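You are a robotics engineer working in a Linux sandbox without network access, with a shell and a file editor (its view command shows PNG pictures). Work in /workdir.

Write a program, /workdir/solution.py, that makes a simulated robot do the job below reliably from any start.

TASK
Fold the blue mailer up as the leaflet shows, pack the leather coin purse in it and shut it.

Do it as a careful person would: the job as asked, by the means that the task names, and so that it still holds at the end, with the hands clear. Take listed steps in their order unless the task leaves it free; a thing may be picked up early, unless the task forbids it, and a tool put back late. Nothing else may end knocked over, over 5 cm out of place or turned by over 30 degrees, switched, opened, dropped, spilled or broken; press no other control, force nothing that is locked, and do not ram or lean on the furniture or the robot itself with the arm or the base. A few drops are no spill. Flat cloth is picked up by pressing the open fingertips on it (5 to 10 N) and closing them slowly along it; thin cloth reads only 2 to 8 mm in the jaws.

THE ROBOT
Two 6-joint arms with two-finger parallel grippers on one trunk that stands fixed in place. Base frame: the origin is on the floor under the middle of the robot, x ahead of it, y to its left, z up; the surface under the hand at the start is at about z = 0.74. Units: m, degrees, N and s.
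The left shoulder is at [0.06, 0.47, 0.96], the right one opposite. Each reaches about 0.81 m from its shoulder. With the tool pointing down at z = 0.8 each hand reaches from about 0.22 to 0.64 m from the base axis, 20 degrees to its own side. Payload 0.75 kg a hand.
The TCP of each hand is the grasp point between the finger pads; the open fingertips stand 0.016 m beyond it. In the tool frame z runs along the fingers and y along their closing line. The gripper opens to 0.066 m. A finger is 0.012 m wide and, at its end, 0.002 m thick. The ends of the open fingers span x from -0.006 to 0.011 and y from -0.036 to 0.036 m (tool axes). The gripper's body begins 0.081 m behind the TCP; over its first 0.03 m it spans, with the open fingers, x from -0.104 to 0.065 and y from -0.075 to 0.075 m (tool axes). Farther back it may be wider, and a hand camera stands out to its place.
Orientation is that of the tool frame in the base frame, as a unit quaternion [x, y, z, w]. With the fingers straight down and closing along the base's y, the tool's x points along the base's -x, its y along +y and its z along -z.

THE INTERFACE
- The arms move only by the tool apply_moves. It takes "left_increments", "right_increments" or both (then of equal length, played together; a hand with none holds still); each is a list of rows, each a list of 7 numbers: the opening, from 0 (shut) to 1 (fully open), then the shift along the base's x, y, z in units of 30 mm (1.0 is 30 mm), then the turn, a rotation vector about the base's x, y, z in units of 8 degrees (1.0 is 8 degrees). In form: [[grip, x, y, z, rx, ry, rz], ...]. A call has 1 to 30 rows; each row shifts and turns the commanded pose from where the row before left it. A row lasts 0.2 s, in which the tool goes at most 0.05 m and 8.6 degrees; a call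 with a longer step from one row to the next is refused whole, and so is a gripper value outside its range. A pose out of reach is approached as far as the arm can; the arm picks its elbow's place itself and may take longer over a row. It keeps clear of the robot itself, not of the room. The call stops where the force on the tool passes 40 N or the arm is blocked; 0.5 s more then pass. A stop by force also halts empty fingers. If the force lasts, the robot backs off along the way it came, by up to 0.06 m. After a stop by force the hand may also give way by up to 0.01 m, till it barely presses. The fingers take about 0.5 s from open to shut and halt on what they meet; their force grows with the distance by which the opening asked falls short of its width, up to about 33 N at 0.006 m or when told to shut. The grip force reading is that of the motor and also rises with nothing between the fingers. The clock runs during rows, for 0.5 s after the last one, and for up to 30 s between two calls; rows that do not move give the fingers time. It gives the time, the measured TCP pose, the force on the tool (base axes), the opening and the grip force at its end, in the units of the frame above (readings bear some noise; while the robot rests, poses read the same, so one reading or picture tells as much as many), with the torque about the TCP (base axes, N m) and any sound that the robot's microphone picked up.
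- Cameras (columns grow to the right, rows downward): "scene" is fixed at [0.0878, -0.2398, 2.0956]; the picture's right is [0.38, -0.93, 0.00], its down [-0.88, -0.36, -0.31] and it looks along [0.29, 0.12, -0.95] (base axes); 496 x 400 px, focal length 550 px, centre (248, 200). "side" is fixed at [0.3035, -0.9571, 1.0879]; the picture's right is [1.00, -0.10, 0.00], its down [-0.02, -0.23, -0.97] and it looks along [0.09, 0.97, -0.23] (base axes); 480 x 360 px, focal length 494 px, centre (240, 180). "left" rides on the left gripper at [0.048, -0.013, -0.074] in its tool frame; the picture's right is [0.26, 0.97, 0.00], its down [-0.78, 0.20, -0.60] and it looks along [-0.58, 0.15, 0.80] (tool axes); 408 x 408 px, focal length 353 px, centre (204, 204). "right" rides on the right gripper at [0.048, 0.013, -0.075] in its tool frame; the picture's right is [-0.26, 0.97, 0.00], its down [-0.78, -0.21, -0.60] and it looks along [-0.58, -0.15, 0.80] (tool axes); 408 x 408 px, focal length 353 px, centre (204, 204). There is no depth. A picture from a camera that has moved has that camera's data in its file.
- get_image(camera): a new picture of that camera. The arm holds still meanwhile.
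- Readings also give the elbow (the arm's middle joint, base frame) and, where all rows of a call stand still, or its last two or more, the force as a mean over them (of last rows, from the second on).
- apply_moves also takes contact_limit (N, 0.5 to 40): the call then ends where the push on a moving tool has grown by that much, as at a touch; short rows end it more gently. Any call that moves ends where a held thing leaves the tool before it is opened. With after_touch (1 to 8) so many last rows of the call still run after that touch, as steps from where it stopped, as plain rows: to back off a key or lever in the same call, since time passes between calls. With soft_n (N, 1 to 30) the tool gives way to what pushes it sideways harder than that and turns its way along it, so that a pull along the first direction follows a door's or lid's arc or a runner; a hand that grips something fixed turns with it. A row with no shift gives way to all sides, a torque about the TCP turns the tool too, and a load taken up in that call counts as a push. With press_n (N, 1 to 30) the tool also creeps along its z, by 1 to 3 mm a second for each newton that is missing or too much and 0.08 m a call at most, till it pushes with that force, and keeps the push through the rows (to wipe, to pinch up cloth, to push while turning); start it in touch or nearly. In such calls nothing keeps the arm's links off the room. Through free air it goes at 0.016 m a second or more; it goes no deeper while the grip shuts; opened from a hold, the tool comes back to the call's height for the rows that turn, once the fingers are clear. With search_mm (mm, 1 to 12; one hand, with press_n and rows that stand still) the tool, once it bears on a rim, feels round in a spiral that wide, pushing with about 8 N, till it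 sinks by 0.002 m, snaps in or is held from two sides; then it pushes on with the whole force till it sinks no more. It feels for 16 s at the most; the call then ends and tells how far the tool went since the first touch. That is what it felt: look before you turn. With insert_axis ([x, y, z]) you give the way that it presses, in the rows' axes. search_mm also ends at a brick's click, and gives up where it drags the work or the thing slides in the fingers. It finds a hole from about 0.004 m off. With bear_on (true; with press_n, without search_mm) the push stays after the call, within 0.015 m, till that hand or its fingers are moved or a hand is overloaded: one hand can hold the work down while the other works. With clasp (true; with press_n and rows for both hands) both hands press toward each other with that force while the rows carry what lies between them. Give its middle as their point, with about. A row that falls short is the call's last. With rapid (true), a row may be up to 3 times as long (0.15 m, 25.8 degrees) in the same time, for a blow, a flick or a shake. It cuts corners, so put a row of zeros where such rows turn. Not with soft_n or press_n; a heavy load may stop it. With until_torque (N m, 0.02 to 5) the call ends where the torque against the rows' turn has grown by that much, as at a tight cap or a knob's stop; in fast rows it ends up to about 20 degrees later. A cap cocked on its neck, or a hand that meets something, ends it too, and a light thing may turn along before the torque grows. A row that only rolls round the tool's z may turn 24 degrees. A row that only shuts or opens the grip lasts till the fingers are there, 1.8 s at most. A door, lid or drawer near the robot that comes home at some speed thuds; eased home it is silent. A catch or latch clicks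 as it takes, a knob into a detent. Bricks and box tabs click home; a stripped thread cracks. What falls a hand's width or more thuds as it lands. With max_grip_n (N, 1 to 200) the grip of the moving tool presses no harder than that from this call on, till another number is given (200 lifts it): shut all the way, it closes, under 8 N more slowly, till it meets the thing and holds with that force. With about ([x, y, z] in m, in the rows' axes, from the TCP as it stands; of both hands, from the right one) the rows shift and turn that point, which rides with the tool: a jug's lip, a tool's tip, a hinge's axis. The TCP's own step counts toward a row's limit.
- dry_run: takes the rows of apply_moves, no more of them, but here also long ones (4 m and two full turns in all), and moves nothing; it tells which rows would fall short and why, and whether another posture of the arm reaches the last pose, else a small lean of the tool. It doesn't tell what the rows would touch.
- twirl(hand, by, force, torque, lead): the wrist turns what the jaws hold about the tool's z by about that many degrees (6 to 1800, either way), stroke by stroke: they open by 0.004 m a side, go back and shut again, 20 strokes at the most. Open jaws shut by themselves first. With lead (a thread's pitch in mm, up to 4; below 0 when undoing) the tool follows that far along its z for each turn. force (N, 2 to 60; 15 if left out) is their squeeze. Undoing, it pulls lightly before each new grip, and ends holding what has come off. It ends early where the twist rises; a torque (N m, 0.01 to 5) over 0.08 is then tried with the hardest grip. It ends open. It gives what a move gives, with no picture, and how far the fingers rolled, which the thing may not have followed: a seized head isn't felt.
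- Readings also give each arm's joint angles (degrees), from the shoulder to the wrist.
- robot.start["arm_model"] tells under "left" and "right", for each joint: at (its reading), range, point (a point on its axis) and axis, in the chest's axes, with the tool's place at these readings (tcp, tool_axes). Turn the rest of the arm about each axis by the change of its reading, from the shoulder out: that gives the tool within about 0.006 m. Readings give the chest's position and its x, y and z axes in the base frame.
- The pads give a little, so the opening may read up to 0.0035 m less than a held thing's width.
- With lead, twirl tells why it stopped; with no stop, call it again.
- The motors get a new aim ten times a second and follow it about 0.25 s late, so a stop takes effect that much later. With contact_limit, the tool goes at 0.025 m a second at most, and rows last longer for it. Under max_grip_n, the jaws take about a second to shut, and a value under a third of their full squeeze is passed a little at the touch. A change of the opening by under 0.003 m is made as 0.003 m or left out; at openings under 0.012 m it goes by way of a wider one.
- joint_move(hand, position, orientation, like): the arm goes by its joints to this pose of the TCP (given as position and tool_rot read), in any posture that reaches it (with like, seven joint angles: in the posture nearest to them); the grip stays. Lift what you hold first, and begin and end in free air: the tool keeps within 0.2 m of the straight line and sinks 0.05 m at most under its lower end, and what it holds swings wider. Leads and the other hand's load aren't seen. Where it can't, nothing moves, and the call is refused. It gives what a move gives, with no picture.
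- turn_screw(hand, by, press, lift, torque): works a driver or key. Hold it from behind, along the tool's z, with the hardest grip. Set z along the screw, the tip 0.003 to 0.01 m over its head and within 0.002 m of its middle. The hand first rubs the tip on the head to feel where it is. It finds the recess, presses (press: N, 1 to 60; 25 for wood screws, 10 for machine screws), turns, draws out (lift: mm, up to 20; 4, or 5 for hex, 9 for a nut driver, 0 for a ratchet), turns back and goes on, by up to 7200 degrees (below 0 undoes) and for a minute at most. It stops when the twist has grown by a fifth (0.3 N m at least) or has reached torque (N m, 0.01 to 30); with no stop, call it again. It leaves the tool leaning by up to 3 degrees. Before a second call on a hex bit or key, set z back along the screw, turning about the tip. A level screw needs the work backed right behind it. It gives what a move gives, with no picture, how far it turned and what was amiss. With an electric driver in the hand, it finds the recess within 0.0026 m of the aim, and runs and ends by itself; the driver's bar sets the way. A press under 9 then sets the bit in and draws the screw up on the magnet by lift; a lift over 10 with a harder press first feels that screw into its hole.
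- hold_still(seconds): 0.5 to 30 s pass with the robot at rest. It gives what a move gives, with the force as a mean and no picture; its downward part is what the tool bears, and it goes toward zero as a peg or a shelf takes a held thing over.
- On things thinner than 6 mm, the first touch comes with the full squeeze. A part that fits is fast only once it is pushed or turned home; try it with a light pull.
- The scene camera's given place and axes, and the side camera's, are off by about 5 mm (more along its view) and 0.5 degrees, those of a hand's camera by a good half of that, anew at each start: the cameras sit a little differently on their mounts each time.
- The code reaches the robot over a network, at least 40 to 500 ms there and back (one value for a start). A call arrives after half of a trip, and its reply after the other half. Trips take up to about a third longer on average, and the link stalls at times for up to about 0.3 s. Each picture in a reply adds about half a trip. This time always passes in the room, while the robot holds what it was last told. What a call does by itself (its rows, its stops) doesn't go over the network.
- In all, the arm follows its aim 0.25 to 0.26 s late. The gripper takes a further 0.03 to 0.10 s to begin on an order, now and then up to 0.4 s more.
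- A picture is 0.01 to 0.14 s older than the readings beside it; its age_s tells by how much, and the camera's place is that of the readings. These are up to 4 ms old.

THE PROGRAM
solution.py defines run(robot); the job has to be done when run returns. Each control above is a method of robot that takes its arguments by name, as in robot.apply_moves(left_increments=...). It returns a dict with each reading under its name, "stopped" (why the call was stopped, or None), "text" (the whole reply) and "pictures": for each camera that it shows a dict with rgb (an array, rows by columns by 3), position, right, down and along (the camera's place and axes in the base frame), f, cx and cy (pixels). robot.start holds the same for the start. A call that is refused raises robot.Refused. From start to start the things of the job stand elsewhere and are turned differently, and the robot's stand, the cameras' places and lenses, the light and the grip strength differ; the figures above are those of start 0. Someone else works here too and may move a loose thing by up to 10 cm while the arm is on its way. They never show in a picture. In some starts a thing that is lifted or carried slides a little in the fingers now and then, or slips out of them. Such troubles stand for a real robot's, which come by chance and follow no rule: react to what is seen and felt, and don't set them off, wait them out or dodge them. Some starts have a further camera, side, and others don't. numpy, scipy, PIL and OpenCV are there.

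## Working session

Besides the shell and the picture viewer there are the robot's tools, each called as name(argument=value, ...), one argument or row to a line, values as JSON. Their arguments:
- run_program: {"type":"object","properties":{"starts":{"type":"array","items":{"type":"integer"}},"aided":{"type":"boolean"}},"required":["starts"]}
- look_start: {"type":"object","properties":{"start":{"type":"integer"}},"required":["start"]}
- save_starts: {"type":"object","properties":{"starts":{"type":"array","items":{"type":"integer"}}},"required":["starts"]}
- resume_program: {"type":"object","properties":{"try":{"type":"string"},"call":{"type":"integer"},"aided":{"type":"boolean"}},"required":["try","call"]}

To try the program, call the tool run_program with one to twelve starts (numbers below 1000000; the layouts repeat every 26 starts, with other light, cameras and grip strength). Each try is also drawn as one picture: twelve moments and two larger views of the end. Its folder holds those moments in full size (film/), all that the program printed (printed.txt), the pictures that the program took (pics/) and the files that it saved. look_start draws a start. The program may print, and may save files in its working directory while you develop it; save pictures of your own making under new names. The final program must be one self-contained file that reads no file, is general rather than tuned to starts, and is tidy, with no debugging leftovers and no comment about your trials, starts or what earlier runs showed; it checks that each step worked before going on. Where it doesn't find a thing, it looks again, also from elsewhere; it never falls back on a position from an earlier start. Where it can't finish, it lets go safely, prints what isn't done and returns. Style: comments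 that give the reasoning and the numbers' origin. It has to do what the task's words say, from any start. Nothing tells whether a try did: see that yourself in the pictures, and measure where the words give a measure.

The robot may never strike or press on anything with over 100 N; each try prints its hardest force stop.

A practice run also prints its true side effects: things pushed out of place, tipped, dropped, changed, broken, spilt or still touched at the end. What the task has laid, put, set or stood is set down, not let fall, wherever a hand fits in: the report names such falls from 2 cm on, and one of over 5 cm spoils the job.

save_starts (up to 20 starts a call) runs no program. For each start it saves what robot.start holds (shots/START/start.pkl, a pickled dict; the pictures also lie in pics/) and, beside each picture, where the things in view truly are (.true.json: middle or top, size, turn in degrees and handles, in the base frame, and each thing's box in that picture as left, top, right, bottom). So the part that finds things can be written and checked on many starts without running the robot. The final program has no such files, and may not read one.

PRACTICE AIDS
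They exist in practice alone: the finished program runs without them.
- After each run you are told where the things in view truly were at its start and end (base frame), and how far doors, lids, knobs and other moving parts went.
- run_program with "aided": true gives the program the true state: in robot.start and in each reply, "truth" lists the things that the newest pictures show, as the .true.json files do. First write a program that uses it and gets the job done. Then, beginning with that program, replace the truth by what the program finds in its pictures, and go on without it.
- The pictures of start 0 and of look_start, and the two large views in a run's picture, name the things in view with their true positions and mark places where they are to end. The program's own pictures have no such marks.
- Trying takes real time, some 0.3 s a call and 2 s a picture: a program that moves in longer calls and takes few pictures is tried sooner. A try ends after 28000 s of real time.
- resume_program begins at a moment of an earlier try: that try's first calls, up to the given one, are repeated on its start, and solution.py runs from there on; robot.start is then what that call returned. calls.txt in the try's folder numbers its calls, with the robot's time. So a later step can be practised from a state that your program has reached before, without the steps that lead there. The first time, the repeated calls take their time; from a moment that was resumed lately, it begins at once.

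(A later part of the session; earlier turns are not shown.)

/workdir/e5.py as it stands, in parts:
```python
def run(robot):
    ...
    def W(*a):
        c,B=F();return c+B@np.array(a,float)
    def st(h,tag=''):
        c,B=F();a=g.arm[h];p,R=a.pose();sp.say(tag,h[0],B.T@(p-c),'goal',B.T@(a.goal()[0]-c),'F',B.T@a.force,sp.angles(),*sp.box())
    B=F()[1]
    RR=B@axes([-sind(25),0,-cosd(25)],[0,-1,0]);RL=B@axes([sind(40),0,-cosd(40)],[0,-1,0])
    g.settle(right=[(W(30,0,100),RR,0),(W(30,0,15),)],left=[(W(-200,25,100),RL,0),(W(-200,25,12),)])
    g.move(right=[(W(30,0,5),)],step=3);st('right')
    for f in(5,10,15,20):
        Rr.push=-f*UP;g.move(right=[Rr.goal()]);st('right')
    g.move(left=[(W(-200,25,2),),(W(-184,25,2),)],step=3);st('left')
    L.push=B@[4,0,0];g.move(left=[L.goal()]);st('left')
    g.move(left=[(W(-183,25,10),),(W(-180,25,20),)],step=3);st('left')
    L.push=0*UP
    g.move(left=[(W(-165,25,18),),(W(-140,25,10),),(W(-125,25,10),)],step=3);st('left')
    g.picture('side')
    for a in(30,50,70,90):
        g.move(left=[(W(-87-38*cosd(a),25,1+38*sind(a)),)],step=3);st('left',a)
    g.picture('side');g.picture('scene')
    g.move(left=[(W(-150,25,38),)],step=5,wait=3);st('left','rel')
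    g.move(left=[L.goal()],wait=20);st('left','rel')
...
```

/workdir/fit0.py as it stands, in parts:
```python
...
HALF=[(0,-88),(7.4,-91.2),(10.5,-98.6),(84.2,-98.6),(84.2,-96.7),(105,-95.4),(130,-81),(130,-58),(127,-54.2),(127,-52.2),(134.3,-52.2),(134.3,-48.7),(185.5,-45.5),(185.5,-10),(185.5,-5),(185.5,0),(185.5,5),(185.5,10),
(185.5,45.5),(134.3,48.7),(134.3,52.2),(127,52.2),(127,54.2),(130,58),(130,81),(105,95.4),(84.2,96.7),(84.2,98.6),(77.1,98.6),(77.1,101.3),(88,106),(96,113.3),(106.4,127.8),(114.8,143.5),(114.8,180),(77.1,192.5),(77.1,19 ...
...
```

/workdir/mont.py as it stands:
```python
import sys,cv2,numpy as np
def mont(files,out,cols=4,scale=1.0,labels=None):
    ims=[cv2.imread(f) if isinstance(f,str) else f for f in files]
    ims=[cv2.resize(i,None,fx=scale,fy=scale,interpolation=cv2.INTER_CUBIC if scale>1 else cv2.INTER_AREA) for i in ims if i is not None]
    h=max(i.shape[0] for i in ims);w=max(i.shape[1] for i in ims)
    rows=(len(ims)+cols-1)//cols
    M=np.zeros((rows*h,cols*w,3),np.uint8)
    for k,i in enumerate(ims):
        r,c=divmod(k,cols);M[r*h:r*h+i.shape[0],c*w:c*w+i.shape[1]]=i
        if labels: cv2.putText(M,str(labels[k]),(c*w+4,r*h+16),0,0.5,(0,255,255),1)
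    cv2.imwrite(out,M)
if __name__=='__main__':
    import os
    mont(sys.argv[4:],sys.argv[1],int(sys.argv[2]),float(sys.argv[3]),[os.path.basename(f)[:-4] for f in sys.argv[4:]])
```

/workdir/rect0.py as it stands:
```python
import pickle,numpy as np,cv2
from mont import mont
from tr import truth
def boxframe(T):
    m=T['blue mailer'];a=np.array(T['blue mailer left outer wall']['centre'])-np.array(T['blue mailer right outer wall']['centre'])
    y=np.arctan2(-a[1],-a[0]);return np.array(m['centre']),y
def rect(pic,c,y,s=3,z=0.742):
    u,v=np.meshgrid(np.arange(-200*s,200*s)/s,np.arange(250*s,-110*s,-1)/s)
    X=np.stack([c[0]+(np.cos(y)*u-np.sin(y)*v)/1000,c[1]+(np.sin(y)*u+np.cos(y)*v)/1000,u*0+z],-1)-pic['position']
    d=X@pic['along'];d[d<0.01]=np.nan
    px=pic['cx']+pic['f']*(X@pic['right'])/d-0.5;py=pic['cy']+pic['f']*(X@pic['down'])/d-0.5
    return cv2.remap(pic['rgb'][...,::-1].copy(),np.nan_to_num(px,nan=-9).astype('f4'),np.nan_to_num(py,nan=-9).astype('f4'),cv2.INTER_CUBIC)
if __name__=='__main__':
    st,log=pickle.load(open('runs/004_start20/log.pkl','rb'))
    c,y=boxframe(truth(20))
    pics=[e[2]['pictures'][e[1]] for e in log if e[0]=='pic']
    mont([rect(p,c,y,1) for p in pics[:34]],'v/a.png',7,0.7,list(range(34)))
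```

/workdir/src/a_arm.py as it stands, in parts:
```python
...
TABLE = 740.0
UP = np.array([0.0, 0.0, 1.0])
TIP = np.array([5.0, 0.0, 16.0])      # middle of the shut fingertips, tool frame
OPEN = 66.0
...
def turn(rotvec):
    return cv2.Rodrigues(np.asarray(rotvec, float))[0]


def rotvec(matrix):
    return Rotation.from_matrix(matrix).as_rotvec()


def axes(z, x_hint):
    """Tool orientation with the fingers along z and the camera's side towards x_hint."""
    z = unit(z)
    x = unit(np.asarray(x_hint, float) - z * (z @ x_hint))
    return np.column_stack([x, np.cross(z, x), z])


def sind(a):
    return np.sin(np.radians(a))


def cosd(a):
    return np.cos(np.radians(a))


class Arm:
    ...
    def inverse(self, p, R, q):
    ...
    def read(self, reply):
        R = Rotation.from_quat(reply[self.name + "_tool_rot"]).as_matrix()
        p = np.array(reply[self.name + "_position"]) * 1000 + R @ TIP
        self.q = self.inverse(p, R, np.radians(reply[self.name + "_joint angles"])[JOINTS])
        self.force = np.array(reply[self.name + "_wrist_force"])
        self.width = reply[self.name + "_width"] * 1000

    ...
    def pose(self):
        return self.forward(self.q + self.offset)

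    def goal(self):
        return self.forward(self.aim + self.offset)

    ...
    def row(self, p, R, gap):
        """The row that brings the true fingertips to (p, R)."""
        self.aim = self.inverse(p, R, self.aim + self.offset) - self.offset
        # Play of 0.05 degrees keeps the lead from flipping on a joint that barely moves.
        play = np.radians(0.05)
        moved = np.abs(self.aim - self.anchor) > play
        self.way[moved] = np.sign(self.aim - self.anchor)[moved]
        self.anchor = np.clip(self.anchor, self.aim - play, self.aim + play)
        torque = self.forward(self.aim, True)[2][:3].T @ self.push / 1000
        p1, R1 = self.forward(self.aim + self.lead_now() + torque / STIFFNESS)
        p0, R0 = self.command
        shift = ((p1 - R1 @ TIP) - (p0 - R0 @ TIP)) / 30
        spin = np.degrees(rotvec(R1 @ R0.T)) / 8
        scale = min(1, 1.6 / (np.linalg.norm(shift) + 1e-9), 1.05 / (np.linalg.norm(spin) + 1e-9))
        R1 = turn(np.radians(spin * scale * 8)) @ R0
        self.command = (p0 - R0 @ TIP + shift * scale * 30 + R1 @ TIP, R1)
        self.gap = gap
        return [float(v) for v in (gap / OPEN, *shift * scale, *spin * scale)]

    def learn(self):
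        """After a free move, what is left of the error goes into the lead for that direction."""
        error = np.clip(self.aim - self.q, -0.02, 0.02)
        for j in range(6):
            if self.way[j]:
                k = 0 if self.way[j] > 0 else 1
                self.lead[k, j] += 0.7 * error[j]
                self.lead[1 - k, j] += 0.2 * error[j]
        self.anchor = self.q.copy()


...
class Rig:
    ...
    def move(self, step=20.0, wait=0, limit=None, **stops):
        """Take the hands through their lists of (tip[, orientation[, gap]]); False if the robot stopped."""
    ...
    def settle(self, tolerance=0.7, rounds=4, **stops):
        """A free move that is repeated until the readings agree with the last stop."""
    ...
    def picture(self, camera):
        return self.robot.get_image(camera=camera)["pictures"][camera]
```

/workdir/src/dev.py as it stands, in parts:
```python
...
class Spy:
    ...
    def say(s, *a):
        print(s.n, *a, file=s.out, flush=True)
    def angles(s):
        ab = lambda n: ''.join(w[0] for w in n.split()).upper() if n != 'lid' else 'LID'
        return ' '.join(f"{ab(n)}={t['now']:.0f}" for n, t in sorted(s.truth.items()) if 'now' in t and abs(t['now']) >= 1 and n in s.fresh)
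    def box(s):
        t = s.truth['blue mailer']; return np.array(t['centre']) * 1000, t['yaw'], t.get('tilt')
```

```bash
cd /workdir; R=$(ls -td runs/* | head -1); echo $R; cat $R/out.txt
```

```text
runs/009_start17
4  [0.1 0.2 0.1] q-aim [-0.1  0.  -0.1 -0.2  0.2 -0.5] q-cmd [-0.5 -1.3  1.5  1.   0.6 -0.5] [ 1.  1. -1. -1. -1. -1.] [ 28.1  25.5 117.5  68.7  37.6 -29.7]
5 3 [-0.3  0.4 -2.1] q-aim [ 0.   0.2  0.1  0.3 -0.3 -0.5] q-cmd [-0.4 -1.1  1.8  1.6  0.1 -1.5] [ 1.  1. -1. -1. -1.  1.] [ 38.2  32.4 107.   68.5  32.7 -19.3]
6 3 [-0.7  0.8  0.3] q-aim [-0.2  0.   0.1  0.1  0.5 -1.1] q-cmd [-0.1  0.9  0.8  1.3  0.1 -1.1] [-1. -1.  1. -1.  1. -1.] [ 27.9  25.5 117.7  69.   37.9 -30.3]
7 3 [-0.6  0.2 -2.7] q-aim [ 0.1  0.3  0.2  0.5 -0.4 -0.6] q-cmd [-0.3 -1.1  1.8  1.7  0.1 -1.6] [ 1.  1. -1. -1. -1.  1.] [ 38.2  32.5 107.   68.7  32.7 -19.4]
8 3 [-0.6  1.3 -1.2] q-aim [-0.3  0.2  0.1  0.2  0.3 -1.2] q-cmd [-0.1  1.1  0.8  1.4 -0.1 -1.2] [-1. -1.  1. -1.  1. -1.] [ 27.9  25.7 117.7  69.1  37.8 -30.5]
9 3 [-1.4 -0.1 -3. ] q-aim [ 0.2  0.2  0.4  1.  -0.5 -1.2] q-cmd [-0.3 -1.1  2.   2.3 -0.1 -2.3] [ 1.  1. -1. -1. -1.  1.] [ 38.3  32.5 107.2  69.2  32.5 -20. ]
10 3 [-1.2  1.5 -0.8] q-aim [-0.2 -0.   0.5  0.8  0.1 -1.7] q-cmd [-0.1  0.9  1.2  2.  -0.3 -1.7] [-1. -1.  1. -1.  1. -1.] [ 28.   25.4 118.1  69.8  37.5 -31. ]
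11 3 [-1.7  0.8 -3.6] q-aim [ 0.1  0.2  0.5  1.  -0.5 -1.4] q-cmd [-0.3 -1.1  2.1  2.2 -0.1 -2.4] [ 1.  1. -1. -1. -1.  1.] [ 38.3  32.5 107.3  69.1  32.5 -20.2]
12 3 [-0.8  1.6 -1.8] q-aim [-0.3  0.2  0.4  1.   0.2 -2.3] q-cmd [-0.2  1.2  1.1  2.2 -0.2 -2.3] [-1. -1.  1. -1.  1. -1.] [ 27.8  25.7 118.   69.9  37.6 -31.6]
13 20 [-1.1  0.  -4.6] q-aim [ 0.2  0.5  0.2  1.  -0.5 -1.1] q-cmd [-0.3 -0.8  1.9  2.2 -0.1 -2.1] [ 1.  1. -1. -1. -1.  1.] [ 38.3  32.7 107.1  69.1  32.5 -19.9]
14 20 [-0.6  2.5 -1.7] q-aim [-0.5  0.3  0.2  0.3  0.6 -1.6] q-cmd [-0.4  1.2  0.9  1.5  0.2 -1.6] [-1. -1.  1. -1.  1. -1.] [ 27.7  25.7 117.8  69.3  38.  -30.9]
15 20 [-2.7  1.4 -3.2] q-aim [ 0.2 -0.   0.9  1.3 -0.8 -1.6] q-cmd [-0.2 -1.4  2.5  2.6 -0.3 -2.7] [ 1.  1. -1. -1. -1.  1.] [ 38.3  32.2 107.7  69.5  32.3 -20.5]
16 20 [-1.7 -0.6 -2.4] q-aim [ 0.1  0.3  0.3  1.  -0.  -1.8] q-cmd [ 0.2  1.3  1.   2.3 -0.4 -1.8] [-1. -1.  1. -1.  1. -1.] [ 28.2  25.8 117.9  70.   37.4 -31.1]
17 20 [-1.4  0.7 -5.1] q-aim [ 0.   0.5  0.6  2.2 -0.5 -2.5] q-cmd [-0.4 -0.8  2.3  3.4 -0.1 -3.5] [ 1.  1. -1. -1. -1.  1.] [ 38.2  32.7 107.5  70.4  32.5 -21.3]
18 20 [-0.4  1.6 -2.5] q-aim [-0.4  0.4  0.1  0.6  0.3 -2.1] q-cmd [-0.2  1.3  0.8  1.8 -0.1 -2.1] [-1. -1.  1. -1.  1. -1.] [ 27.8  25.9 117.7  69.5  37.8 -31.3]
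19 20 [-2.   1.4 -4.1] q-aim [ 0.1  0.2  0.9  2.  -0.6 -2.4] q-cmd [-0.4 -1.1  2.5  3.2 -0.2 -3.4] [ 1.  1. -1. -1. -1.  1.] [ 38.2  32.4 107.7  70.2  32.4 -21.2]
20 20 [-0.5  0.4 -3.4] q-aim [-0.1  0.5  0.2  1.   0.  -2.3] q-cmd [-0.   1.5  0.9  2.3 -0.4 -2.3] [-1. -1.  1. -1.  1. -1.] [ 28.   26.  117.8  70.   37.5 -31.5]
```

```bash
cd /workdir; cat > e6.py <<'E'
def run(robot):
    sp=Spy(robot);g=Rig(sp)
    L=g.arm['left']
    RL=axes([0,-sind(40),-cosd(40)],[-1,0,0]);P=np.array([375,160,830.])
    g.settle(left=[(P,RL,0)])
    def mv(rows): return sp.apply_moves(left_increments=[[0]+list(map(float,r)) for r in rows])
    def probe(tag):
        mv([[0,.5,.5,0,0,0]]*2);r=mv([[0,-.25,-.25,0,0,0]]*4+[[0]*6]*3);L.read(r)
        sp.say(tag,L.pose()[0]-P,np.degrees(rotvec(L.pose()[1]@RL.T)))
    probe('0');probe('0');probe('0')
    for k in range(3):
        mv([[0,-.1,0,0,0,0]]*30);mv([[0,.6,0,0,0,0]]*5)
    probe('transl')
    for k in range(3):
        mv([[0.0044,0,0,0.0044,0,0]]*30);mv([[-.132,0,0,-.132,0,0]])
    probe('tiny')
    for k in range(3):
        mv([[0,0,0,0,0.05,0]]*30);mv([[0,0,0,0,-.5,0]]*3)
    probe('rot')
    a=np.array([0.5,0,0]);b=np.array([0,0.5,0.3]);c=np.degrees(rotvec((turn(np.radians(b*8))@turn(np.radians(a*8))).T))/8
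    for k in range(3):
        mv([[0,0,0,*a],[0,0,0,*b],[0,0,0,*c]]*10)
    probe('rotloop')
    for k in range(3):
        mv([[0,0,.6,0,0,0],[0,0.3,0,0,0,0],[0,-.3,-.6,0,0,0]]*10)
    probe('trloop')
    for k in range(20):
        mv([[0,0,0,0,0,0]])
    probe('still')
E
cat src/a_arm.py src/dev.py e6.py > solution.py
```

```text
(no output)
```

run_program(
  starts=[17],
)

```text
start 17: the program ran to its end; ended at 161 s after 67 calls; force stops 0; side effects: none; picture: runs/010_start17/film.png
truly, at the start (base frame, m): blue mailer middle [0.351, 0.014, 0.741], turned -87.0 degrees; leather coin purse middle [0.529, -0.206, 0.752], turned -82.0 degrees; blue mailer inside top [0.355, 0.014, 0.742], turned -87.0 degrees; blue mailer right inner wall middle [0.36, -0.149, 0.741], turned to 0.0 degrees (shut 90.0, open 0.0); blue mailer right wall top middle [0.358, -0.124, 0.741], turned to 0.0 degrees (shut 90.0, open 0.0); blue mailer right outer wall middle [0.357, -0.097, 0.741], turned to -0.0 degrees (shut 90.0, open 0.0); blue mailer right back ear middle [0.43, -0.088, 0.741], turned to 0.0 degrees (shut 90.0, open 0.0); blue mailer right front ear middle [0.283, -0.096, 0.741], turned to -0.0 degrees (shut 90.0, open 0.0); blue mailer left front ear middle [0.272, 0.116, 0.741], turned to -0.0 degrees (shut 90.0, open 0.0); blue mailer right lid wing middle [0.506, -0.072, 0.741], turned to 0.0 degrees (shut 90.0, open 0.0); blue mailer left outer wall middle [0.345, 0.125, 0.741], turned to -0.0 degrees (shut 90.0, open 0.0); blue mailer front wall middle [0.276, 0.01, 0.741], turned to -0.0 degrees (shut 90.0, open 0.0); blue mailer left wall top middle [0.343, 0.151, 0.741], turned to 0.0 degrees (shut 90.0, open 0.0);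 blue mailer left inner wall middle [0.342, 0.177, 0.741], turned to 0.0 degrees (shut 90.0, open 0.0); blue mailer left back ear middle [0.418, 0.124, 0.741], turned to 0.0 degrees (shut 90.0, open 0.0); blue mailer back wall middle [0.426, 0.018, 0.741], turned to -0.0 degrees (shut 90.0, open 0.0)
truly, at the end (base frame, m): blue mailer middle [0.351, 0.014, 0.741], turned -87.0 degrees; leather coin purse middle [0.529, -0.206, 0.752], turned -82.0 degrees; blue mailer inside top [0.355, 0.014, 0.742], turned -87.0 degrees; blue mailer left inner wall middle [0.342, 0.177, 0.741], turned to 0.0 degrees (shut 90.0, open 0.0); blue mailer left wall top middle [0.343, 0.151, 0.741], turned to 0.0 degrees (shut 90.0, open 0.0); blue mailer left outer wall middle [0.345, 0.125, 0.741], turned to -0.0 degrees (shut 90.0, open 0.0); blue mailer left back ear middle [0.418, 0.124, 0.741], turned to 0.0 degrees (shut 90.0, open 0.0); blue mailer left front ear middle [0.272, 0.116, 0.741], turned to -0.0 degrees (shut 90.0, open 0.0); blue mailer left lid wing middle [0.496, 0.116, 0.741], turned to 0.0 degrees (shut 90.0, open 0.0); blue mailer back wall middle [0.426, 0.018, 0.741], turned to -0.0 degrees (shut 90.0, open 0.0); blue mailer front wall middle [0.276, 0.01, 0.741], turned to -0.0 degrees (shut 90.0, open 0.0); blue mailer lid middle [0.499, 0.022, 0.741], turned to -0.0 degrees (shut 90.0, open 0.0); blue mailer tuck flap middle [0.569, 0.025, 0.741], turned to -0.0 degrees (shut 90.0, open 0.0); blue mailer right inner wall middle [0.36, -0.149, 0.741], turned to 0.0 degrees (shut 90.0, open 0.0); blue mailer right wall top middle [0.358, -0.124, 0.741], turned to 0.0 degrees (shut 90.0, open 0.0); blue mailer right back ear middle [0.43, -0.088, 0.741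], turned to 0.0 degrees (shut 90.0, open 0.0)
truly, parts that move: blue mailer right inner wall turns from 90 (shut) to 0 (open) degrees: 0 at the start, 0 to 0 on the way, 0 at the end; blue mailer right wall top turns from 90 (shut) to 0 (open) degrees: 0 at the start, 0 to 0 on the way, 0 at the end; blue mailer right outer wall turns from 90 (shut) to 0 (open) degrees: -0 at the start, -0 to -0 on the way, -0 at the end; blue mailer right back ear turns from 90 (shut) to 0 (open) degrees: 0 at the start, 0 to 0 on the way, 0 at the end; blue mailer right front ear turns from 90 (shut) to 0 (open) degrees: -0 at the start, -0 to -0 on the way, -0 at the end; blue mailer left front ear turns from 90 (shut) to 0 (open) degrees: -0 at the start, -0 to -0 on the way, -0 at the end; blue mailer right lid wing turns from 90 (shut) to 0 (open) degrees: 0 at the start, 0 to 0 on the way, 0 at the end; blue mailer left outer wall turns from 90 (shut) to 0 (open) degrees: -0 at the start, -0 to -0 on the way, -0 at the end
```

```bash
cd /workdir; R=$(ls -td runs/* | head -1); echo $R; cat $R/out.txt
```

```text
runs/010_start17
7 0 [-1.4  0.3  0.6] [-0.2  0.3  0.1]
9 0 [-0.8 -1.2 -0.4] [-0.2  0.4  0.2]
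11 0 [-0.5 -0.6  1.1] [-0.3  0.3  0.1]
19 transl [-1.4 -0.3 -0.1] [-0.3  0.4  0.2]
27 tiny [-4.  -0.5  0.3] [0.3 0.3 0.1]
35 rot [-3.8 -1.3 -1. ] [0.2 0.2 0.2]
40 rotloop [-4.  -0.4  0.6] [0.1 0.4 0.4]
45 trloop [-4.6 -0.6  0.2] [0.1 0.4 0.4]
67 still [-4.1  0.5  0.6] [0.1 0.4 0.4]
```

```bash
cd /workdir; python3 - <<'E'
s=open('src/a_arm.py').read()
a=s.index("        shift = ((p1 - R1 @ TIP)");b=s.index("    def learn")
s=s[:a]+'''        shift, spin = (p1 - R1 @ TIP) - (p0 - R0 @ TIP), np.degrees(rotvec(R1 @ R0.T))
        scale = min(1, 49 / (np.linalg.norm(shift) + 1e-9), 8.5 / (np.linalg.norm(spin) + 1e-9))
        # The robot counts in 0.1 mm and 0.01 degrees; rounding here keeps both sums alike.
        shift, spin = np.round(shift * scale, 1), np.round(spin * scale, 2)
        R1 = turn(np.radians(spin)) @ R0
        self.command = (p0 - R0 @ TIP + shift + R1 @ TIP, R1)
        self.gap = gap
        return [float(v) for v in (gap / OPEN, *shift / 30, *spin / 8)]

'''+s[b:]
open('src/a_arm.py','w').write(s)
E
cat > e6.py <<'E'
def run(robot):
    sp=Spy(robot);g=Rig(sp)
    L=g.arm['left']
    RL=axes([0,-sind(40),-cosd(40)],[-1,0,0]);P=np.array([375,160,800.])
    def st(tag=''):
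        qc=L.inverse(*L.command,L.q)
        sp.say(tag,L.pose()[0]-L.goal()[0],'q-aim',np.degrees(L.q-L.aim),'q-cmd',np.degrees(L.q-qc),L.way)
    g.settle(left=[(P,RL,0)]);st()
    for step in(3,3,3,3,3,3,20,20,20,20):
        g.move(left=[(P+[0,-80,-10],)],step=step)
        g.move(left=[(P,)],step=step+2,wait=3);st(step)
E
cat src/a_arm.py src/dev.py e6.py > solution.py
```

```text
(no output)
```

run_program(
  starts=[17],
)

```text
start 17: the program ran to its end; ended at 85 s after 24 calls; force stops 0; side effects: none; picture: runs/011_start17/film.png
truly, at the start (base frame, m): blue mailer middle [0.351, 0.014, 0.741], turned -87.0 degrees; leather coin purse middle [0.529, -0.206, 0.752], turned -82.0 degrees; blue mailer inside top [0.355, 0.014, 0.742], turned -87.0 degrees; blue mailer right inner wall middle [0.36, -0.149, 0.741], turned to 0.0 degrees (shut 90.0, open 0.0); blue mailer right wall top middle [0.358, -0.124, 0.741], turned to 0.0 degrees (shut 90.0, open 0.0); blue mailer right outer wall middle [0.357, -0.097, 0.741], turned to -0.0 degrees (shut 90.0, open 0.0); blue mailer right back ear middle [0.43, -0.088, 0.741], turned to 0.0 degrees (shut 90.0, open 0.0); blue mailer right front ear middle [0.283, -0.096, 0.741], turned to -0.0 degrees (shut 90.0, open 0.0); blue mailer left front ear middle [0.272, 0.116, 0.741], turned to -0.0 degrees (shut 90.0, open 0.0); blue mailer right lid wing middle [0.506, -0.072, 0.741], turned to 0.0 degrees (shut 90.0, open 0.0); blue mailer left outer wall middle [0.345, 0.125, 0.741], turned to -0.0 degrees (shut 90.0, open 0.0); blue mailer front wall middle [0.276, 0.01, 0.741], turned to -0.0 degrees (shut 90.0, open 0.0); blue mailer left wall top middle [0.343, 0.151,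 0.741], turned to 0.0 degrees (shut 90.0, open 0.0); blue mailer left inner wall middle [0.342, 0.177, 0.741], turned to 0.0 degrees (shut 90.0, open 0.0); blue mailer left back ear middle [0.418, 0.124, 0.741], turned to 0.0 degrees (shut 90.0, open 0.0); blue mailer back wall middle [0.426, 0.018, 0.741], turned to -0.0 degrees (shut 90.0, open 0.0)
truly, at the end (base frame, m): blue mailer middle [0.351, 0.014, 0.741], turned -87.0 degrees; leather coin purse middle [0.529, -0.206, 0.752], turned -82.0 degrees; blue mailer inside top [0.355, 0.014, 0.742], turned -87.0 degrees; blue mailer left inner wall middle [0.342, 0.177, 0.741], turned to 0.0 degrees (shut 90.0, open 0.0); blue mailer left wall top middle [0.343, 0.151, 0.741], turned to 0.0 degrees (shut 90.0, open 0.0); blue mailer left outer wall middle [0.345, 0.125, 0.741], turned to -0.0 degrees (shut 90.0, open 0.0); blue mailer left back ear middle [0.418, 0.124, 0.741], turned to 0.0 degrees (shut 90.0, open 0.0); blue mailer left front ear middle [0.272, 0.116, 0.741], turned to -0.0 degrees (shut 90.0, open 0.0); blue mailer left lid wing middle [0.496, 0.116, 0.741], turned to 0.0 degrees (shut 90.0, open 0.0); blue mailer back wall middle [0.426, 0.018, 0.741], turned to -0.0 degrees (shut 90.0, open 0.0); blue mailer lid middle [0.499, 0.022, 0.741], turned to -0.0 degrees (shut 90.0, open 0.0); blue mailer front wall middle [0.276, 0.01, 0.741], turned to -0.0 degrees (shut 90.0, open 0.0); blue mailer tuck flap middle [0.569, 0.025, 0.741], turned to -0.0 degrees (shut 90.0, open 0.0); blue mailer right inner wall middle [0.36, -0.149, 0.741], turned to 0.0 degrees (shut 90.0, open 0.0); blue mailer right back ear middle [0.43, -0.088, 0.741], turned to 0.0 degrees (shut 90.0, open 0.0); blue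 mailer right wall top middle [0.358, -0.124, 0.741], turned to 0.0 degrees (shut 90.0, open 0.0)
truly, parts that move: blue mailer right inner wall turns from 90 (shut) to 0 (open) degrees: 0 at the start, 0 to 0 on the way, 0 at the end; blue mailer right wall top turns from 90 (shut) to 0 (open) degrees: 0 at the start, 0 to 0 on the way, 0 at the end; blue mailer right outer wall turns from 90 (shut) to 0 (open) degrees: -0 at the start, -0 to -0 on the way, -0 at the end; blue mailer right back ear turns from 90 (shut) to 0 (open) degrees: 0 at the start, 0 to 0 on the way, 0 at the end; blue mailer right front ear turns from 90 (shut) to 0 (open) degrees: -0 at the start, -0 to -0 on the way, -0 at the end; blue mailer left front ear turns from 90 (shut) to 0 (open) degrees: -0 at the start, -0 to -0 on the way, -0 at the end; blue mailer right lid wing turns from 90 (shut) to 0 (open) degrees: 0 at the start, 0 to 0 on the way, 0 at the end; blue mailer left outer wall turns from 90 (shut) to 0 (open) degrees: -0 at the start, -0 to -0 on the way, -0 at the end
```

```bash
cd /workdir; R=$(ls -td runs/* | head -1); echo $R; cat $R/out.txt
```

```text
runs/011_start17
4  [ 0.1  0.6 -0.4] q-aim [-0.1  0.1 -0.1 -0.3  0.1 -0.1] q-cmd [-0.5 -1.3  1.4  0.5  0.6 -0.8] [ 1.  1. -1. -1. -1.  1.]
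6 3 [-0.1  0.5  1. ] q-aim [-0.2 -0.1  0.1  0.1  0.3 -0.2] q-cmd [-0.1  0.9  0.8  1.   0.2 -0.6] [-1. -1.  1. -1.  1. -1.]
8 3 [0.7 0.4 1. ] q-aim [-0.2 -0.1  0.   0.2  0.2 -0.4] q-cmd [-0.1  0.9  0.7  1.1  0.  -0.9] [-1. -1.  1. -1.  1. -1.]
10 3 [-0.1  0.6  0.9] q-aim [-0.2 -0.1  0.2  0.3  0.2 -0. ] q-cmd [-0.1  0.8  0.9  1.2  0.  -0.5] [-1. -1.  1. -1.  1. -1.]
12 3 [1.1 0.1 0.8] q-aim [-0.2  0.1 -0.2  0.   0.3  0. ] q-cmd [-0.2  1.   0.5  0.9  0.2 -0.4] [-1. -1.  1. -1.  1. -1.]
14 3 [-0.2 -0.4  1.4] q-aim [ 0.  -0.2  0.   0.   0.1  0.1] q-cmd [ 0.1  0.8  0.7  0.9 -0.  -0.3] [-1. -1.  1. -1.  1. -1.]
16 3 [-0.  -0.3  1. ] q-aim [-0.  -0.1  0.2  0.7  0.  -0.5] q-cmd [ 0.   0.8  0.9  1.6 -0.1 -0.9] [-1. -1.  1. -1.  1. -1.]
18 20 [1.1 0.  1. ] q-aim [-0.2  0.  -0.1  0.3  0.3 -0.3] q-cmd [-0.2  1.   0.6  1.2  0.1 -0.7] [-1. -1.  1. -1.  1. -1.]
20 20 [ 0.2 -0.5  0.6] q-aim [ 0.  -0.1  0.2  0.7 -0.2 -0.5] q-cmd [ 0.1  0.9  0.9  1.6 -0.3 -1. ] [-1. -1.  1. -1.  1. -1.]
22 20 [ 0.3 -0.4  0.7] q-aim [-0.1 -0.   0.1  0.7  0.2 -0.4] q-cmd [-0.1  1.   0.8  1.5 -0.  -0.8] [-1. -1.  1. -1.  1. -1.]
24 20 [-1.8  0.3  2.1] q-aim [ 0.  -0.5  0.5  0.3  0.1 -0.3] q-cmd [ 0.1  0.5  1.2  1.2 -0.  -0.7] [-1. -1.  1. -1.  1. -1.]
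```

```bash
cd /workdir; python3 - <<'E'
s=open('e5.py').read()
s=s.replace("(W(-184,25,2),)","(W(-182,25,2),)").replace("B@[4,0,0]","B@[6,0,0]").replace("(W(-183,25,10),),(W(-180,25,20),)","(W(-181,25,10),),(W(-177,25,20),)")
s=s.replace("for f in(5,10,15,20)","for f in(10,20)")
open('e5.py','w').write(s)
E
cat src/a_arm.py src/dev.py e5.py > solution.py
```

```text
(no output)
```

run_program(
  starts=[17],
  aided=true,
)

```text
start 17: the program ran to its end; ended at 80 s after 32 calls; force stops 0; side effects: pk mailer is still touched; picture: runs/012_start17/film.png
truly, at the start (base frame, m): blue mailer middle [0.351, 0.014, 0.741], turned -87.0 degrees; leather coin purse middle [0.529, -0.206, 0.752], turned -82.0 degrees; blue mailer inside top [0.355, 0.014, 0.742], turned -87.0 degrees; blue mailer right inner wall middle [0.36, -0.149, 0.741], turned to 0.0 degrees (shut 90.0, open 0.0); blue mailer right wall top middle [0.358, -0.124, 0.741], turned to 0.0 degrees (shut 90.0, open 0.0); blue mailer right outer wall middle [0.357, -0.097, 0.741], turned to -0.0 degrees (shut 90.0, open 0.0); blue mailer right back ear middle [0.43, -0.088, 0.741], turned to 0.0 degrees (shut 90.0, open 0.0); blue mailer right front ear middle [0.283, -0.096, 0.741], turned to -0.0 degrees (shut 90.0, open 0.0); blue mailer left front ear middle [0.272, 0.116, 0.741], turned to -0.0 degrees (shut 90.0, open 0.0); blue mailer right lid wing middle [0.506, -0.072, 0.741], turned to 0.0 degrees (shut 90.0, open 0.0); blue mailer left outer wall middle [0.345, 0.125, 0.741], turned to -0.0 degrees (shut 90.0, open 0.0); blue mailer front wall middle [0.276, 0.01, 0.741], turned to -0.0 degrees (shut 90.0, open 0.0); blue mailer left wall top middle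 [0.343, 0.151, 0.741], turned to 0.0 degrees (shut 90.0, open 0.0); blue mailer left inner wall middle [0.342, 0.177, 0.741], turned to 0.0 degrees (shut 90.0, open 0.0); blue mailer left back ear middle [0.418, 0.124, 0.741], turned to 0.0 degrees (shut 90.0, open 0.0); blue mailer back wall middle [0.426, 0.018, 0.741], turned to -0.0 degrees (shut 90.0, open 0.0)
truly, at the end (base frame, m): blue mailer middle [0.351, 0.013, 0.741], turned -87.0 degrees; leather coin purse middle [0.529, -0.206, 0.752], turned -82.0 degrees; blue mailer inside top [0.355, 0.014, 0.742], turned -87.0 degrees; blue mailer left inner wall middle [0.343, 0.177, 0.741], turned to 0.3 degrees (shut 90.0, open 0.0); blue mailer left wall top middle [0.344, 0.151, 0.741], turned to 0.1 degrees (shut 90.0, open 0.0); blue mailer right outer wall middle [0.357, -0.097, 0.741], turned to 0.0 degrees (shut 90.0, open 0.0); blue mailer left outer wall middle [0.345, 0.124, 0.741], turned to -0.0 degrees (shut 90.0, open 0.0); blue mailer back wall middle [0.426, 0.017, 0.741], turned to 0.0 degrees (shut 90.0, open 0.0); blue mailer left back ear middle [0.419, 0.123, 0.741], turned to 0.0 degrees (shut 90.0, open 0.0); blue mailer front wall middle [0.277, 0.009, 0.741], turned to 0.0 degrees (shut 90.0, open 0.0); blue mailer right back ear middle [0.43, -0.089, 0.741], turned to 0.0 degrees (shut 90.0, open 0.0); blue mailer right wall top middle [0.358, -0.124, 0.741], turned to -0.0 degrees (shut 90.0, open 0.0); blue mailer right front ear middle [0.283, -0.096, 0.741], turned to 0.0 degrees (shut 90.0, open 0.0); blue mailer left front ear middle [0.272, 0.116, 0.741], turned to 0.0 degrees (shut 90.0, open 0.0); blue mailer right inner wall middle [0.36, -0.15, 0.741], turned to -0.0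 degrees (shut 90.0, open 0.0); blue mailer left lid wing middle [0.496, 0.115, 0.741], turned to 0.0 degrees (shut 90.0, open 0.0)
truly, parts that move: blue mailer right inner wall turns from 90 (shut) to 0 (open) degrees: 0 at the start, 0 to 0 on the way, -0 at the end; blue mailer right wall top turns from 90 (shut) to 0 (open) degrees: 0 at the start, 0 to 0 on the way, -0 at the end; blue mailer right outer wall turns from 90 (shut) to 0 (open) degrees: -0 at the start, -0 to -0 on the way, 0 at the end; blue mailer right back ear turns from 90 (shut) to 0 (open) degrees: 0 at the start, 0 to 0 on the way, 0 at the end; blue mailer right front ear turns from 90 (shut) to 0 (open) degrees: -0 at the start, -0 to -0 on the way, 0 at the end; blue mailer left front ear turns from 90 (shut) to 0 (open) degrees: -0 at the start, -0 to -0 on the way, 0 at the end; blue mailer right lid wing turns from 90 (shut) to 0 (open) degrees: 0 at the start, 0 to 0 on the way, 0 at the end; blue mailer left outer wall turns from 90 (shut) to 0 (open) degrees: -0 at the start, -0 to -0 on the way, -0 at the end
```

```bash
cd /workdir; R=$(ls -td runs/* | head -1); echo $R; cat $R/out.txt; python3 mont.py v/a.png 3 1.2 $(ls $R/pics/*.png | tail -5)
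```

```text
runs/012_start17
6  r [31.7 -0.2  6.4] goal [30. -0.  5.] F [ 4.2 -3.3  9. ]  [351.  14. 741.] -87.0 0
7  r [31.6 -0.2  6.2] goal [30. -0.  5.] F [-3.4  1.6 13.4]  [351.  14. 741.] -87.0 0
8  r [31.6 -0.   6.1] goal [30. -0.  5.] F [-9.5  6.6 24.9]  [351.  14. 741.] -87.0 0
9  l [-184.8   27.8    2.9] goal [-182.   25.    2.] F [-10.8  -8.    9.3]  [351.  14. 741.] -87.0 0
10  l [-184.2   28.9    2.6] goal [-182.   25.    2.] F [-16.8  -4.6   9.7]  [351.  14. 741.] -87.0 0
11  l [-169.5   25.4   24.5] goal [-177.   25.   20.] F [-2.3 -1.6 -8.4]  [351.  14. 741.] -87.0 0
12  l [-125.2   24.1    9.5] goal [-125.   25.   10.] F [-6.8 -6.9  5.6]  [351.  14. 741.] -87.0 0
14 30 l [-118.7   25.2   20.9] goal [-119.9   25.    20. ] F [-2.  -1.7 -7.2]  [351.  14. 741.] -87.0 0
15 50 l [-110.4   24.7   30.4] goal [-111.4   25.    30.1] F [-1.7 -0.1 -8.1]  [351.  14. 741.] -87.0 0
16 70 l [-98.5  26.   37.6] goal [-100.    25.    36.7] F [-3.1 -0.7 -6.2]  [351.  14. 741.] -87.0 0
17 90 l [-86.3  24.   37.4] goal [-87.  25.  39.] F [-8.3 -7.   5.3]  [351.  14. 741.] -87.0 0
20 rel l [-149.4   21.8   39.7] goal [-150.   25.   38.] F [ 6.2  8.5 -8.9]  [351.  14. 741.] -87.0 0
21 rel l [-149.9   21.3   40.3] goal [-150.   25.   38.] F [ 4.7  6.4 -8.8]  [351.  14. 741.] -87.0 0
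22 90 l [-86.8  24.9  37.5] goal [-87.  25.  39.] F [-8.3 -8.2  4.8]  [351.  14. 741.] -87.0 0
23 rel l [-148.9   21.8   38.7] goal [-150.   25.   38.] F [ 7.1  8.7 -9.4]  [351.  14. 741.] -87.0 0
24 105 l [-76.6  23.9  36.1] goal [-77.2  25.   37.7] F [-8.5 -6.5  4.7]  [351.  14. 741.] -87.0 0
25 rel l [-149.5   20.8   39.1] goal [-150.   25.   38.] F [ 7.   9.  -8.8]  [351.  14. 741.] -87.0 0
26 120 l [-67.4  23.9  31.9] goal [-68.   25.   33.9] F [-7.8 -6.   6.1]  [351.  14. 741.] -87.0 0
27 rel l [-149.9   21.5   39.3] goal [-151.    25.1   38. ] F [ 6.9  8.5 -9.4]  [351.  13. 741.] -87.0 0
29 135 l [-59.5  23.8  25.7] goal [-60.1  25.   27.9] F [-8.5 -7.1  5.8]  [351.  13. 741.] -87.0 0
30 rel l [-149.1   21.    39.8] goal [-150.   25.   38.] F [ 6.7  8.4 -8.9]  [351.  13. 741.] -87.0 0
```

```bash
cd /workdir
cat > e5.py <<'E'
def run(robot):
    sp=Spy(robot);g=Rig(sp)
    L=g.arm['left'];Rr=g.arm['right']
    L.offset=np.radians([-0.47,0.2,-1.0,0.35,1.4,-1.47])
    Rr.offset=np.radians([0.3,-0.6,0.6,0.11,-2.1,3.84])
    def F():
        c,yaw,_=sp.box();c[2]=TABLE;return c,turn([0,0,np.radians(yaw)])
    def W(*a):
        c,B=F();return c+B@np.array(a,float)
    B=F()[1]
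    RR=B@axes([-sind(25),0,-cosd(25)],[0,-1,0]);RL=B@axes([sind(25),0,-cosd(25)],[0,-1,0])
    o=RL[:,1]*33*np.sign(RL[2,1])   # lower finger -> tip middle
    def st(h,tag=''):
        c,B=F();a=g.arm[h];p,R=a.pose();d=o if h=='left' else 0
        sp.say(tag,h[0],B.T@(p-c-d),'goal',B.T@(a.goal()[0]-c-d),'F',B.T@a.force,sp.angles(),*sp.box())
    V=lambda *a:(W(*a)+o,)
    g.settle(right=[(W(50,0,100),RR,0),(W(50,0,15),)],left=[(W(-200,25,100)+o,RL,66),V(-200,25,12)])
    g.move(right=[(W(50,0,5),)],step=3)
    Rr.push=-20*UP;g.move(right=[Rr.goal()]);st('right')
    for z in(4,2,0,-1):
        g.move(left=[V(-195,25,z)],step=3);st('left')
    for u in(-188,-184,-181):
        g.move(left=[V(u,25,-1)],step=3);st('left')
    L.push=B@[4,0,0];g.move(left=[L.goal()]);st('left')
    for z in(1,3,6,10,15,20,25):
        g.move(left=[V(-181+z*z/80,25,z)],step=3);st('left')
    g.picture('left')
    L.push=0*UP
    for u,z in((-170,22),(-160,18),(-150,14),(-140,10),(-130,10)):
        g.move(left=[V(u,25,z)],step=3);st('left')
    g.picture('left');g.picture('side')
E
cat src/a_arm.py src/dev.py e5.py > solution.py
```

```text
(no output)
```

run_program(
  starts=[17],
  aided=true,
)

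```text
start 17: the program ran to its end; ended at 32 s after 30 calls; force stops 0; side effects: pk mailer is still touched; picture: runs/013_start17/film.png
truly, at the start (base frame, m): blue mailer middle [0.351, 0.014, 0.741], turned -87.0 degrees; leather coin purse middle [0.529, -0.206, 0.752], turned -82.0 degrees; blue mailer inside top [0.355, 0.014, 0.742], turned -87.0 degrees; blue mailer right inner wall middle [0.36, -0.149, 0.741], turned to 0.0 degrees (shut 90.0, open 0.0); blue mailer right wall top middle [0.358, -0.124, 0.741], turned to 0.0 degrees (shut 90.0, open 0.0); blue mailer right outer wall middle [0.357, -0.097, 0.741], turned to -0.0 degrees (shut 90.0, open 0.0); blue mailer right back ear middle [0.43, -0.088, 0.741], turned to 0.0 degrees (shut 90.0, open 0.0); blue mailer right front ear middle [0.283, -0.096, 0.741], turned to -0.0 degrees (shut 90.0, open 0.0); blue mailer left front ear middle [0.272, 0.116, 0.741], turned to -0.0 degrees (shut 90.0, open 0.0); blue mailer right lid wing middle [0.506, -0.072, 0.741], turned to 0.0 degrees (shut 90.0, open 0.0); blue mailer left outer wall middle [0.345, 0.125, 0.741], turned to -0.0 degrees (shut 90.0, open 0.0); blue mailer front wall middle [0.276, 0.01, 0.741], turned to -0.0 degrees (shut 90.0, open 0.0); blue mailer left wall top middle [0.343, 0.151, 0.741], turned to 0.0 degrees (shut 90.0, open 0.0); blue mailer left inner wall middle [0.342, 0.177, 0.741], turned to 0.0 degrees (shut 90.0, open 0.0); blue mailer left back ear middle [0.418, 0.124, 0.741], turned to 0.0 degrees (shut 90.0, open 0.0); blue mailer back wall middle [0.426, 0.018, 0.741], turned to -0.0 degrees (shut 90.0, open 0.0)
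truly, at the end (base frame, m): blue mailer middle [0.351, 0.013, 0.741], turned -87.0 degrees; leather coin purse middle [0.529, -0.206, 0.752], turned -82.0 degrees; blue mailer inside top [0.355, 0.013, 0.742], turned -87.0 degrees; blue mailer left outer wall middle [0.345, 0.124, 0.741], turned to -0.0 degrees (shut 90.0, open 0.0); blue mailer left wall top middle [0.344, 0.151, 0.741], turned to 0.7 degrees (shut 90.0, open 0.0); blue mailer right outer wall middle [0.357, -0.098, 0.741], turned to 0.0 degrees (shut 90.0, open 0.0); blue mailer left back ear middle [0.419, 0.123, 0.741], turned to 0.0 degrees (shut 90.0, open 0.0); blue mailer left inner wall middle [0.342, 0.176, 0.742], turned to 0.6 degrees (shut 90.0, open 0.0); blue mailer right wall top middle [0.359, -0.124, 0.741], turned to -0.0 degrees (shut 90.0, open 0.0); blue mailer right back ear middle [0.43, -0.089, 0.741], turned to 0.0 degrees (shut 90.0, open 0.0); blue mailer right front ear middle [0.283, -0.097, 0.741], turned to 0.0 degrees (shut 90.0, open 0.0); blue mailer back wall middle [0.426, 0.017, 0.741], turned to 0.0 degrees (shut 90.0, open 0.0); blue mailer front wall middle [0.277, 0.009, 0.741], turned to 0.0 degrees (shut 90.0, open 0.0); blue mailer right inner wall middle [0.36, -0.15, 0.741], turned to -0.0 degrees (shut 90.0, open 0.0); blue mailer left front ear middle [0.272, 0.115, 0.741], turned to 0.0 degrees (shut 90.0, open 0.0); blue mailer left lid wing middle [0.496, 0.115, 0.741], turned to 0.0 degrees (shut 90.0, open 0.0)
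truly, parts that move: blue mailer right inner wall turns from 90 (shut) to 0 (open) degrees: 0 at the start, 0 to 0 on the way, -0 at the end; blue mailer right wall top turns from 90 (shut) to 0 (open) degrees: 0 at the start, 0 to 0 on the way, -0 at the end; blue mailer right outer wall turns from 90 (shut) to 0 (open) degrees: -0 at the start, -0 to -0 on the way, 0 at the end; blue mailer right back ear turns from 90 (shut) to 0 (open) degrees: 0 at the start, 0 to 0 on the way, 0 at the end; blue mailer right front ear turns from 90 (shut) to 0 (open) degrees: -0 at the start, -0 to -0 on the way, 0 at the end; blue mailer left front ear turns from 90 (shut) to 0 (open) degrees: -0 at the start, -0 to -0 on the way, 0 at the end; blue mailer right lid wing turns from 90 (shut) to 0 (open) degrees: 0 at the start, 0 to 0 on the way, 0 at the end; blue mailer left outer wall turns from 90 (shut) to 0 (open) degrees: -0 at the start, -0 to 1.8 on the way, -0 at the end
```

```bash
cd /workdir; R=$(ls -td runs/* | head -1); echo $R; cat $R/out.txt; python3 mont.py v/a.png 3 1.2 $(ls $R/pics/*.png | tail -3)
```

```text
runs/013_start17
7  r [51.5  0.3  6.1] goal [50. -0.  5.] F [-9.   5.7 22.4]  [351.  14. 741.] -87.0 0
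8  l [-194.5   24.6    3.7] goal [-195.   25.    4.] F [-6.9 -7.4  5.2]  [351.  14. 741.] -87.0 0
9  l [-193.3   24.7    2.9] goal [-195.   25.    2.] F [-7.7 -7.6  9.8]  [351.  14. 741.] -87.0 0
10  l [-192.7   25.2    3. ] goal [-195.   25.   -0.] F [-8.7 -6.9 13.1]  [351.  14. 741.] -87.0 0
11  l [-192.5   25.4    2.9] goal [-195.   25.   -1.] F [-10.6  -9.8  16.1]  [351.  14. 741.] -87.0 0
12  l [-190.4   26.9    3. ] goal [-188.   25.   -1.] F [-15.2 -11.9  18.5]  [351.  14. 741.] -87.0 0
13  l [-187.1   28.4    2.7] goal [-184.   25.   -1.] F [-16.1 -11.   16.9]  [351.  14. 741.] -87.0 0
14  l [-184.5   28.9    2.7] goal [-181.   25.   -1.] F [-16.7  -8.5  17.8]  [351.  14. 741.] -87.0 0
15  l [-182.7   29.2    3.1] goal [-181.   25.   -1.] F [-18.1  -9.4  15.6]  [351.  14. 741.] -87.0 0
16  l [-182.6   29.2    3.5] goal [-181.   25.    1.] F [-10.1   0.9  -6. ]  [351.  14. 741.] -87.0 0
17  l [-182.4   29.     3.4] goal [-180.9   25.     3. ] F [-10.3   2.6  -9.5]  [351.  14. 741.] -87.0 0
18  l [-182.5   29.     6.8] goal [-180.6   25.     6. ] F [-9.6  4.4 -9.4] LOW=2 [351.  14. 741.] -87.0 0
19  l [-183.    29.1   10.7] goal [-180.8   25.1   10. ] F [-10.4  -0.2  -7.6] LIW=3 LOW=1 LWT=3 [351.  13. 741.] -87.0 0
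20  l [-172.4   23.8   19.1] goal [-178.2   25.    15. ] F [-0.7 -1.4 -8.2]  [351.  13. 741.] -87.0 0
21  l [-169.9   24.3   24.1] goal [-176.   25.   20.] F [-2.4 -1.7 -8. ]  [351.  13. 741.] -87.0 0
22  l [-166.9   23.8   29.2] goal [-173.2   25.    25. ] F [-0.8 -1.  -9.7]  [351.  13. 741.] -87.0 0
24  l [-168.7   23.7   21.2] goal [-170.   25.   22.] F [-7.  -7.2  5.1]  [351.  13. 741.] -87.0 0
25  l [-160.    24.2   16.9] goal [-160.   25.   18.] F [-8.5 -7.2  5.6]  [351.  13. 741.] -87.0 0
26  l [-151.1   24.3   13. ] goal [-150.   25.   14.] F [-8.8 -7.1  5.1]  [351.  13. 741.] -87.0 0
27  l [-140.8   24.3    9. ] goal [-140.   25.   10.] F [-8.3 -7.5  5.3]  [351.  13. 741.] -87.0 0
28  l [-130.2   23.8    8. ] goal [-130.   25.   10.] F [-8.8 -8.2  4.6]  [351.  13. 741.] -87.0 0
```

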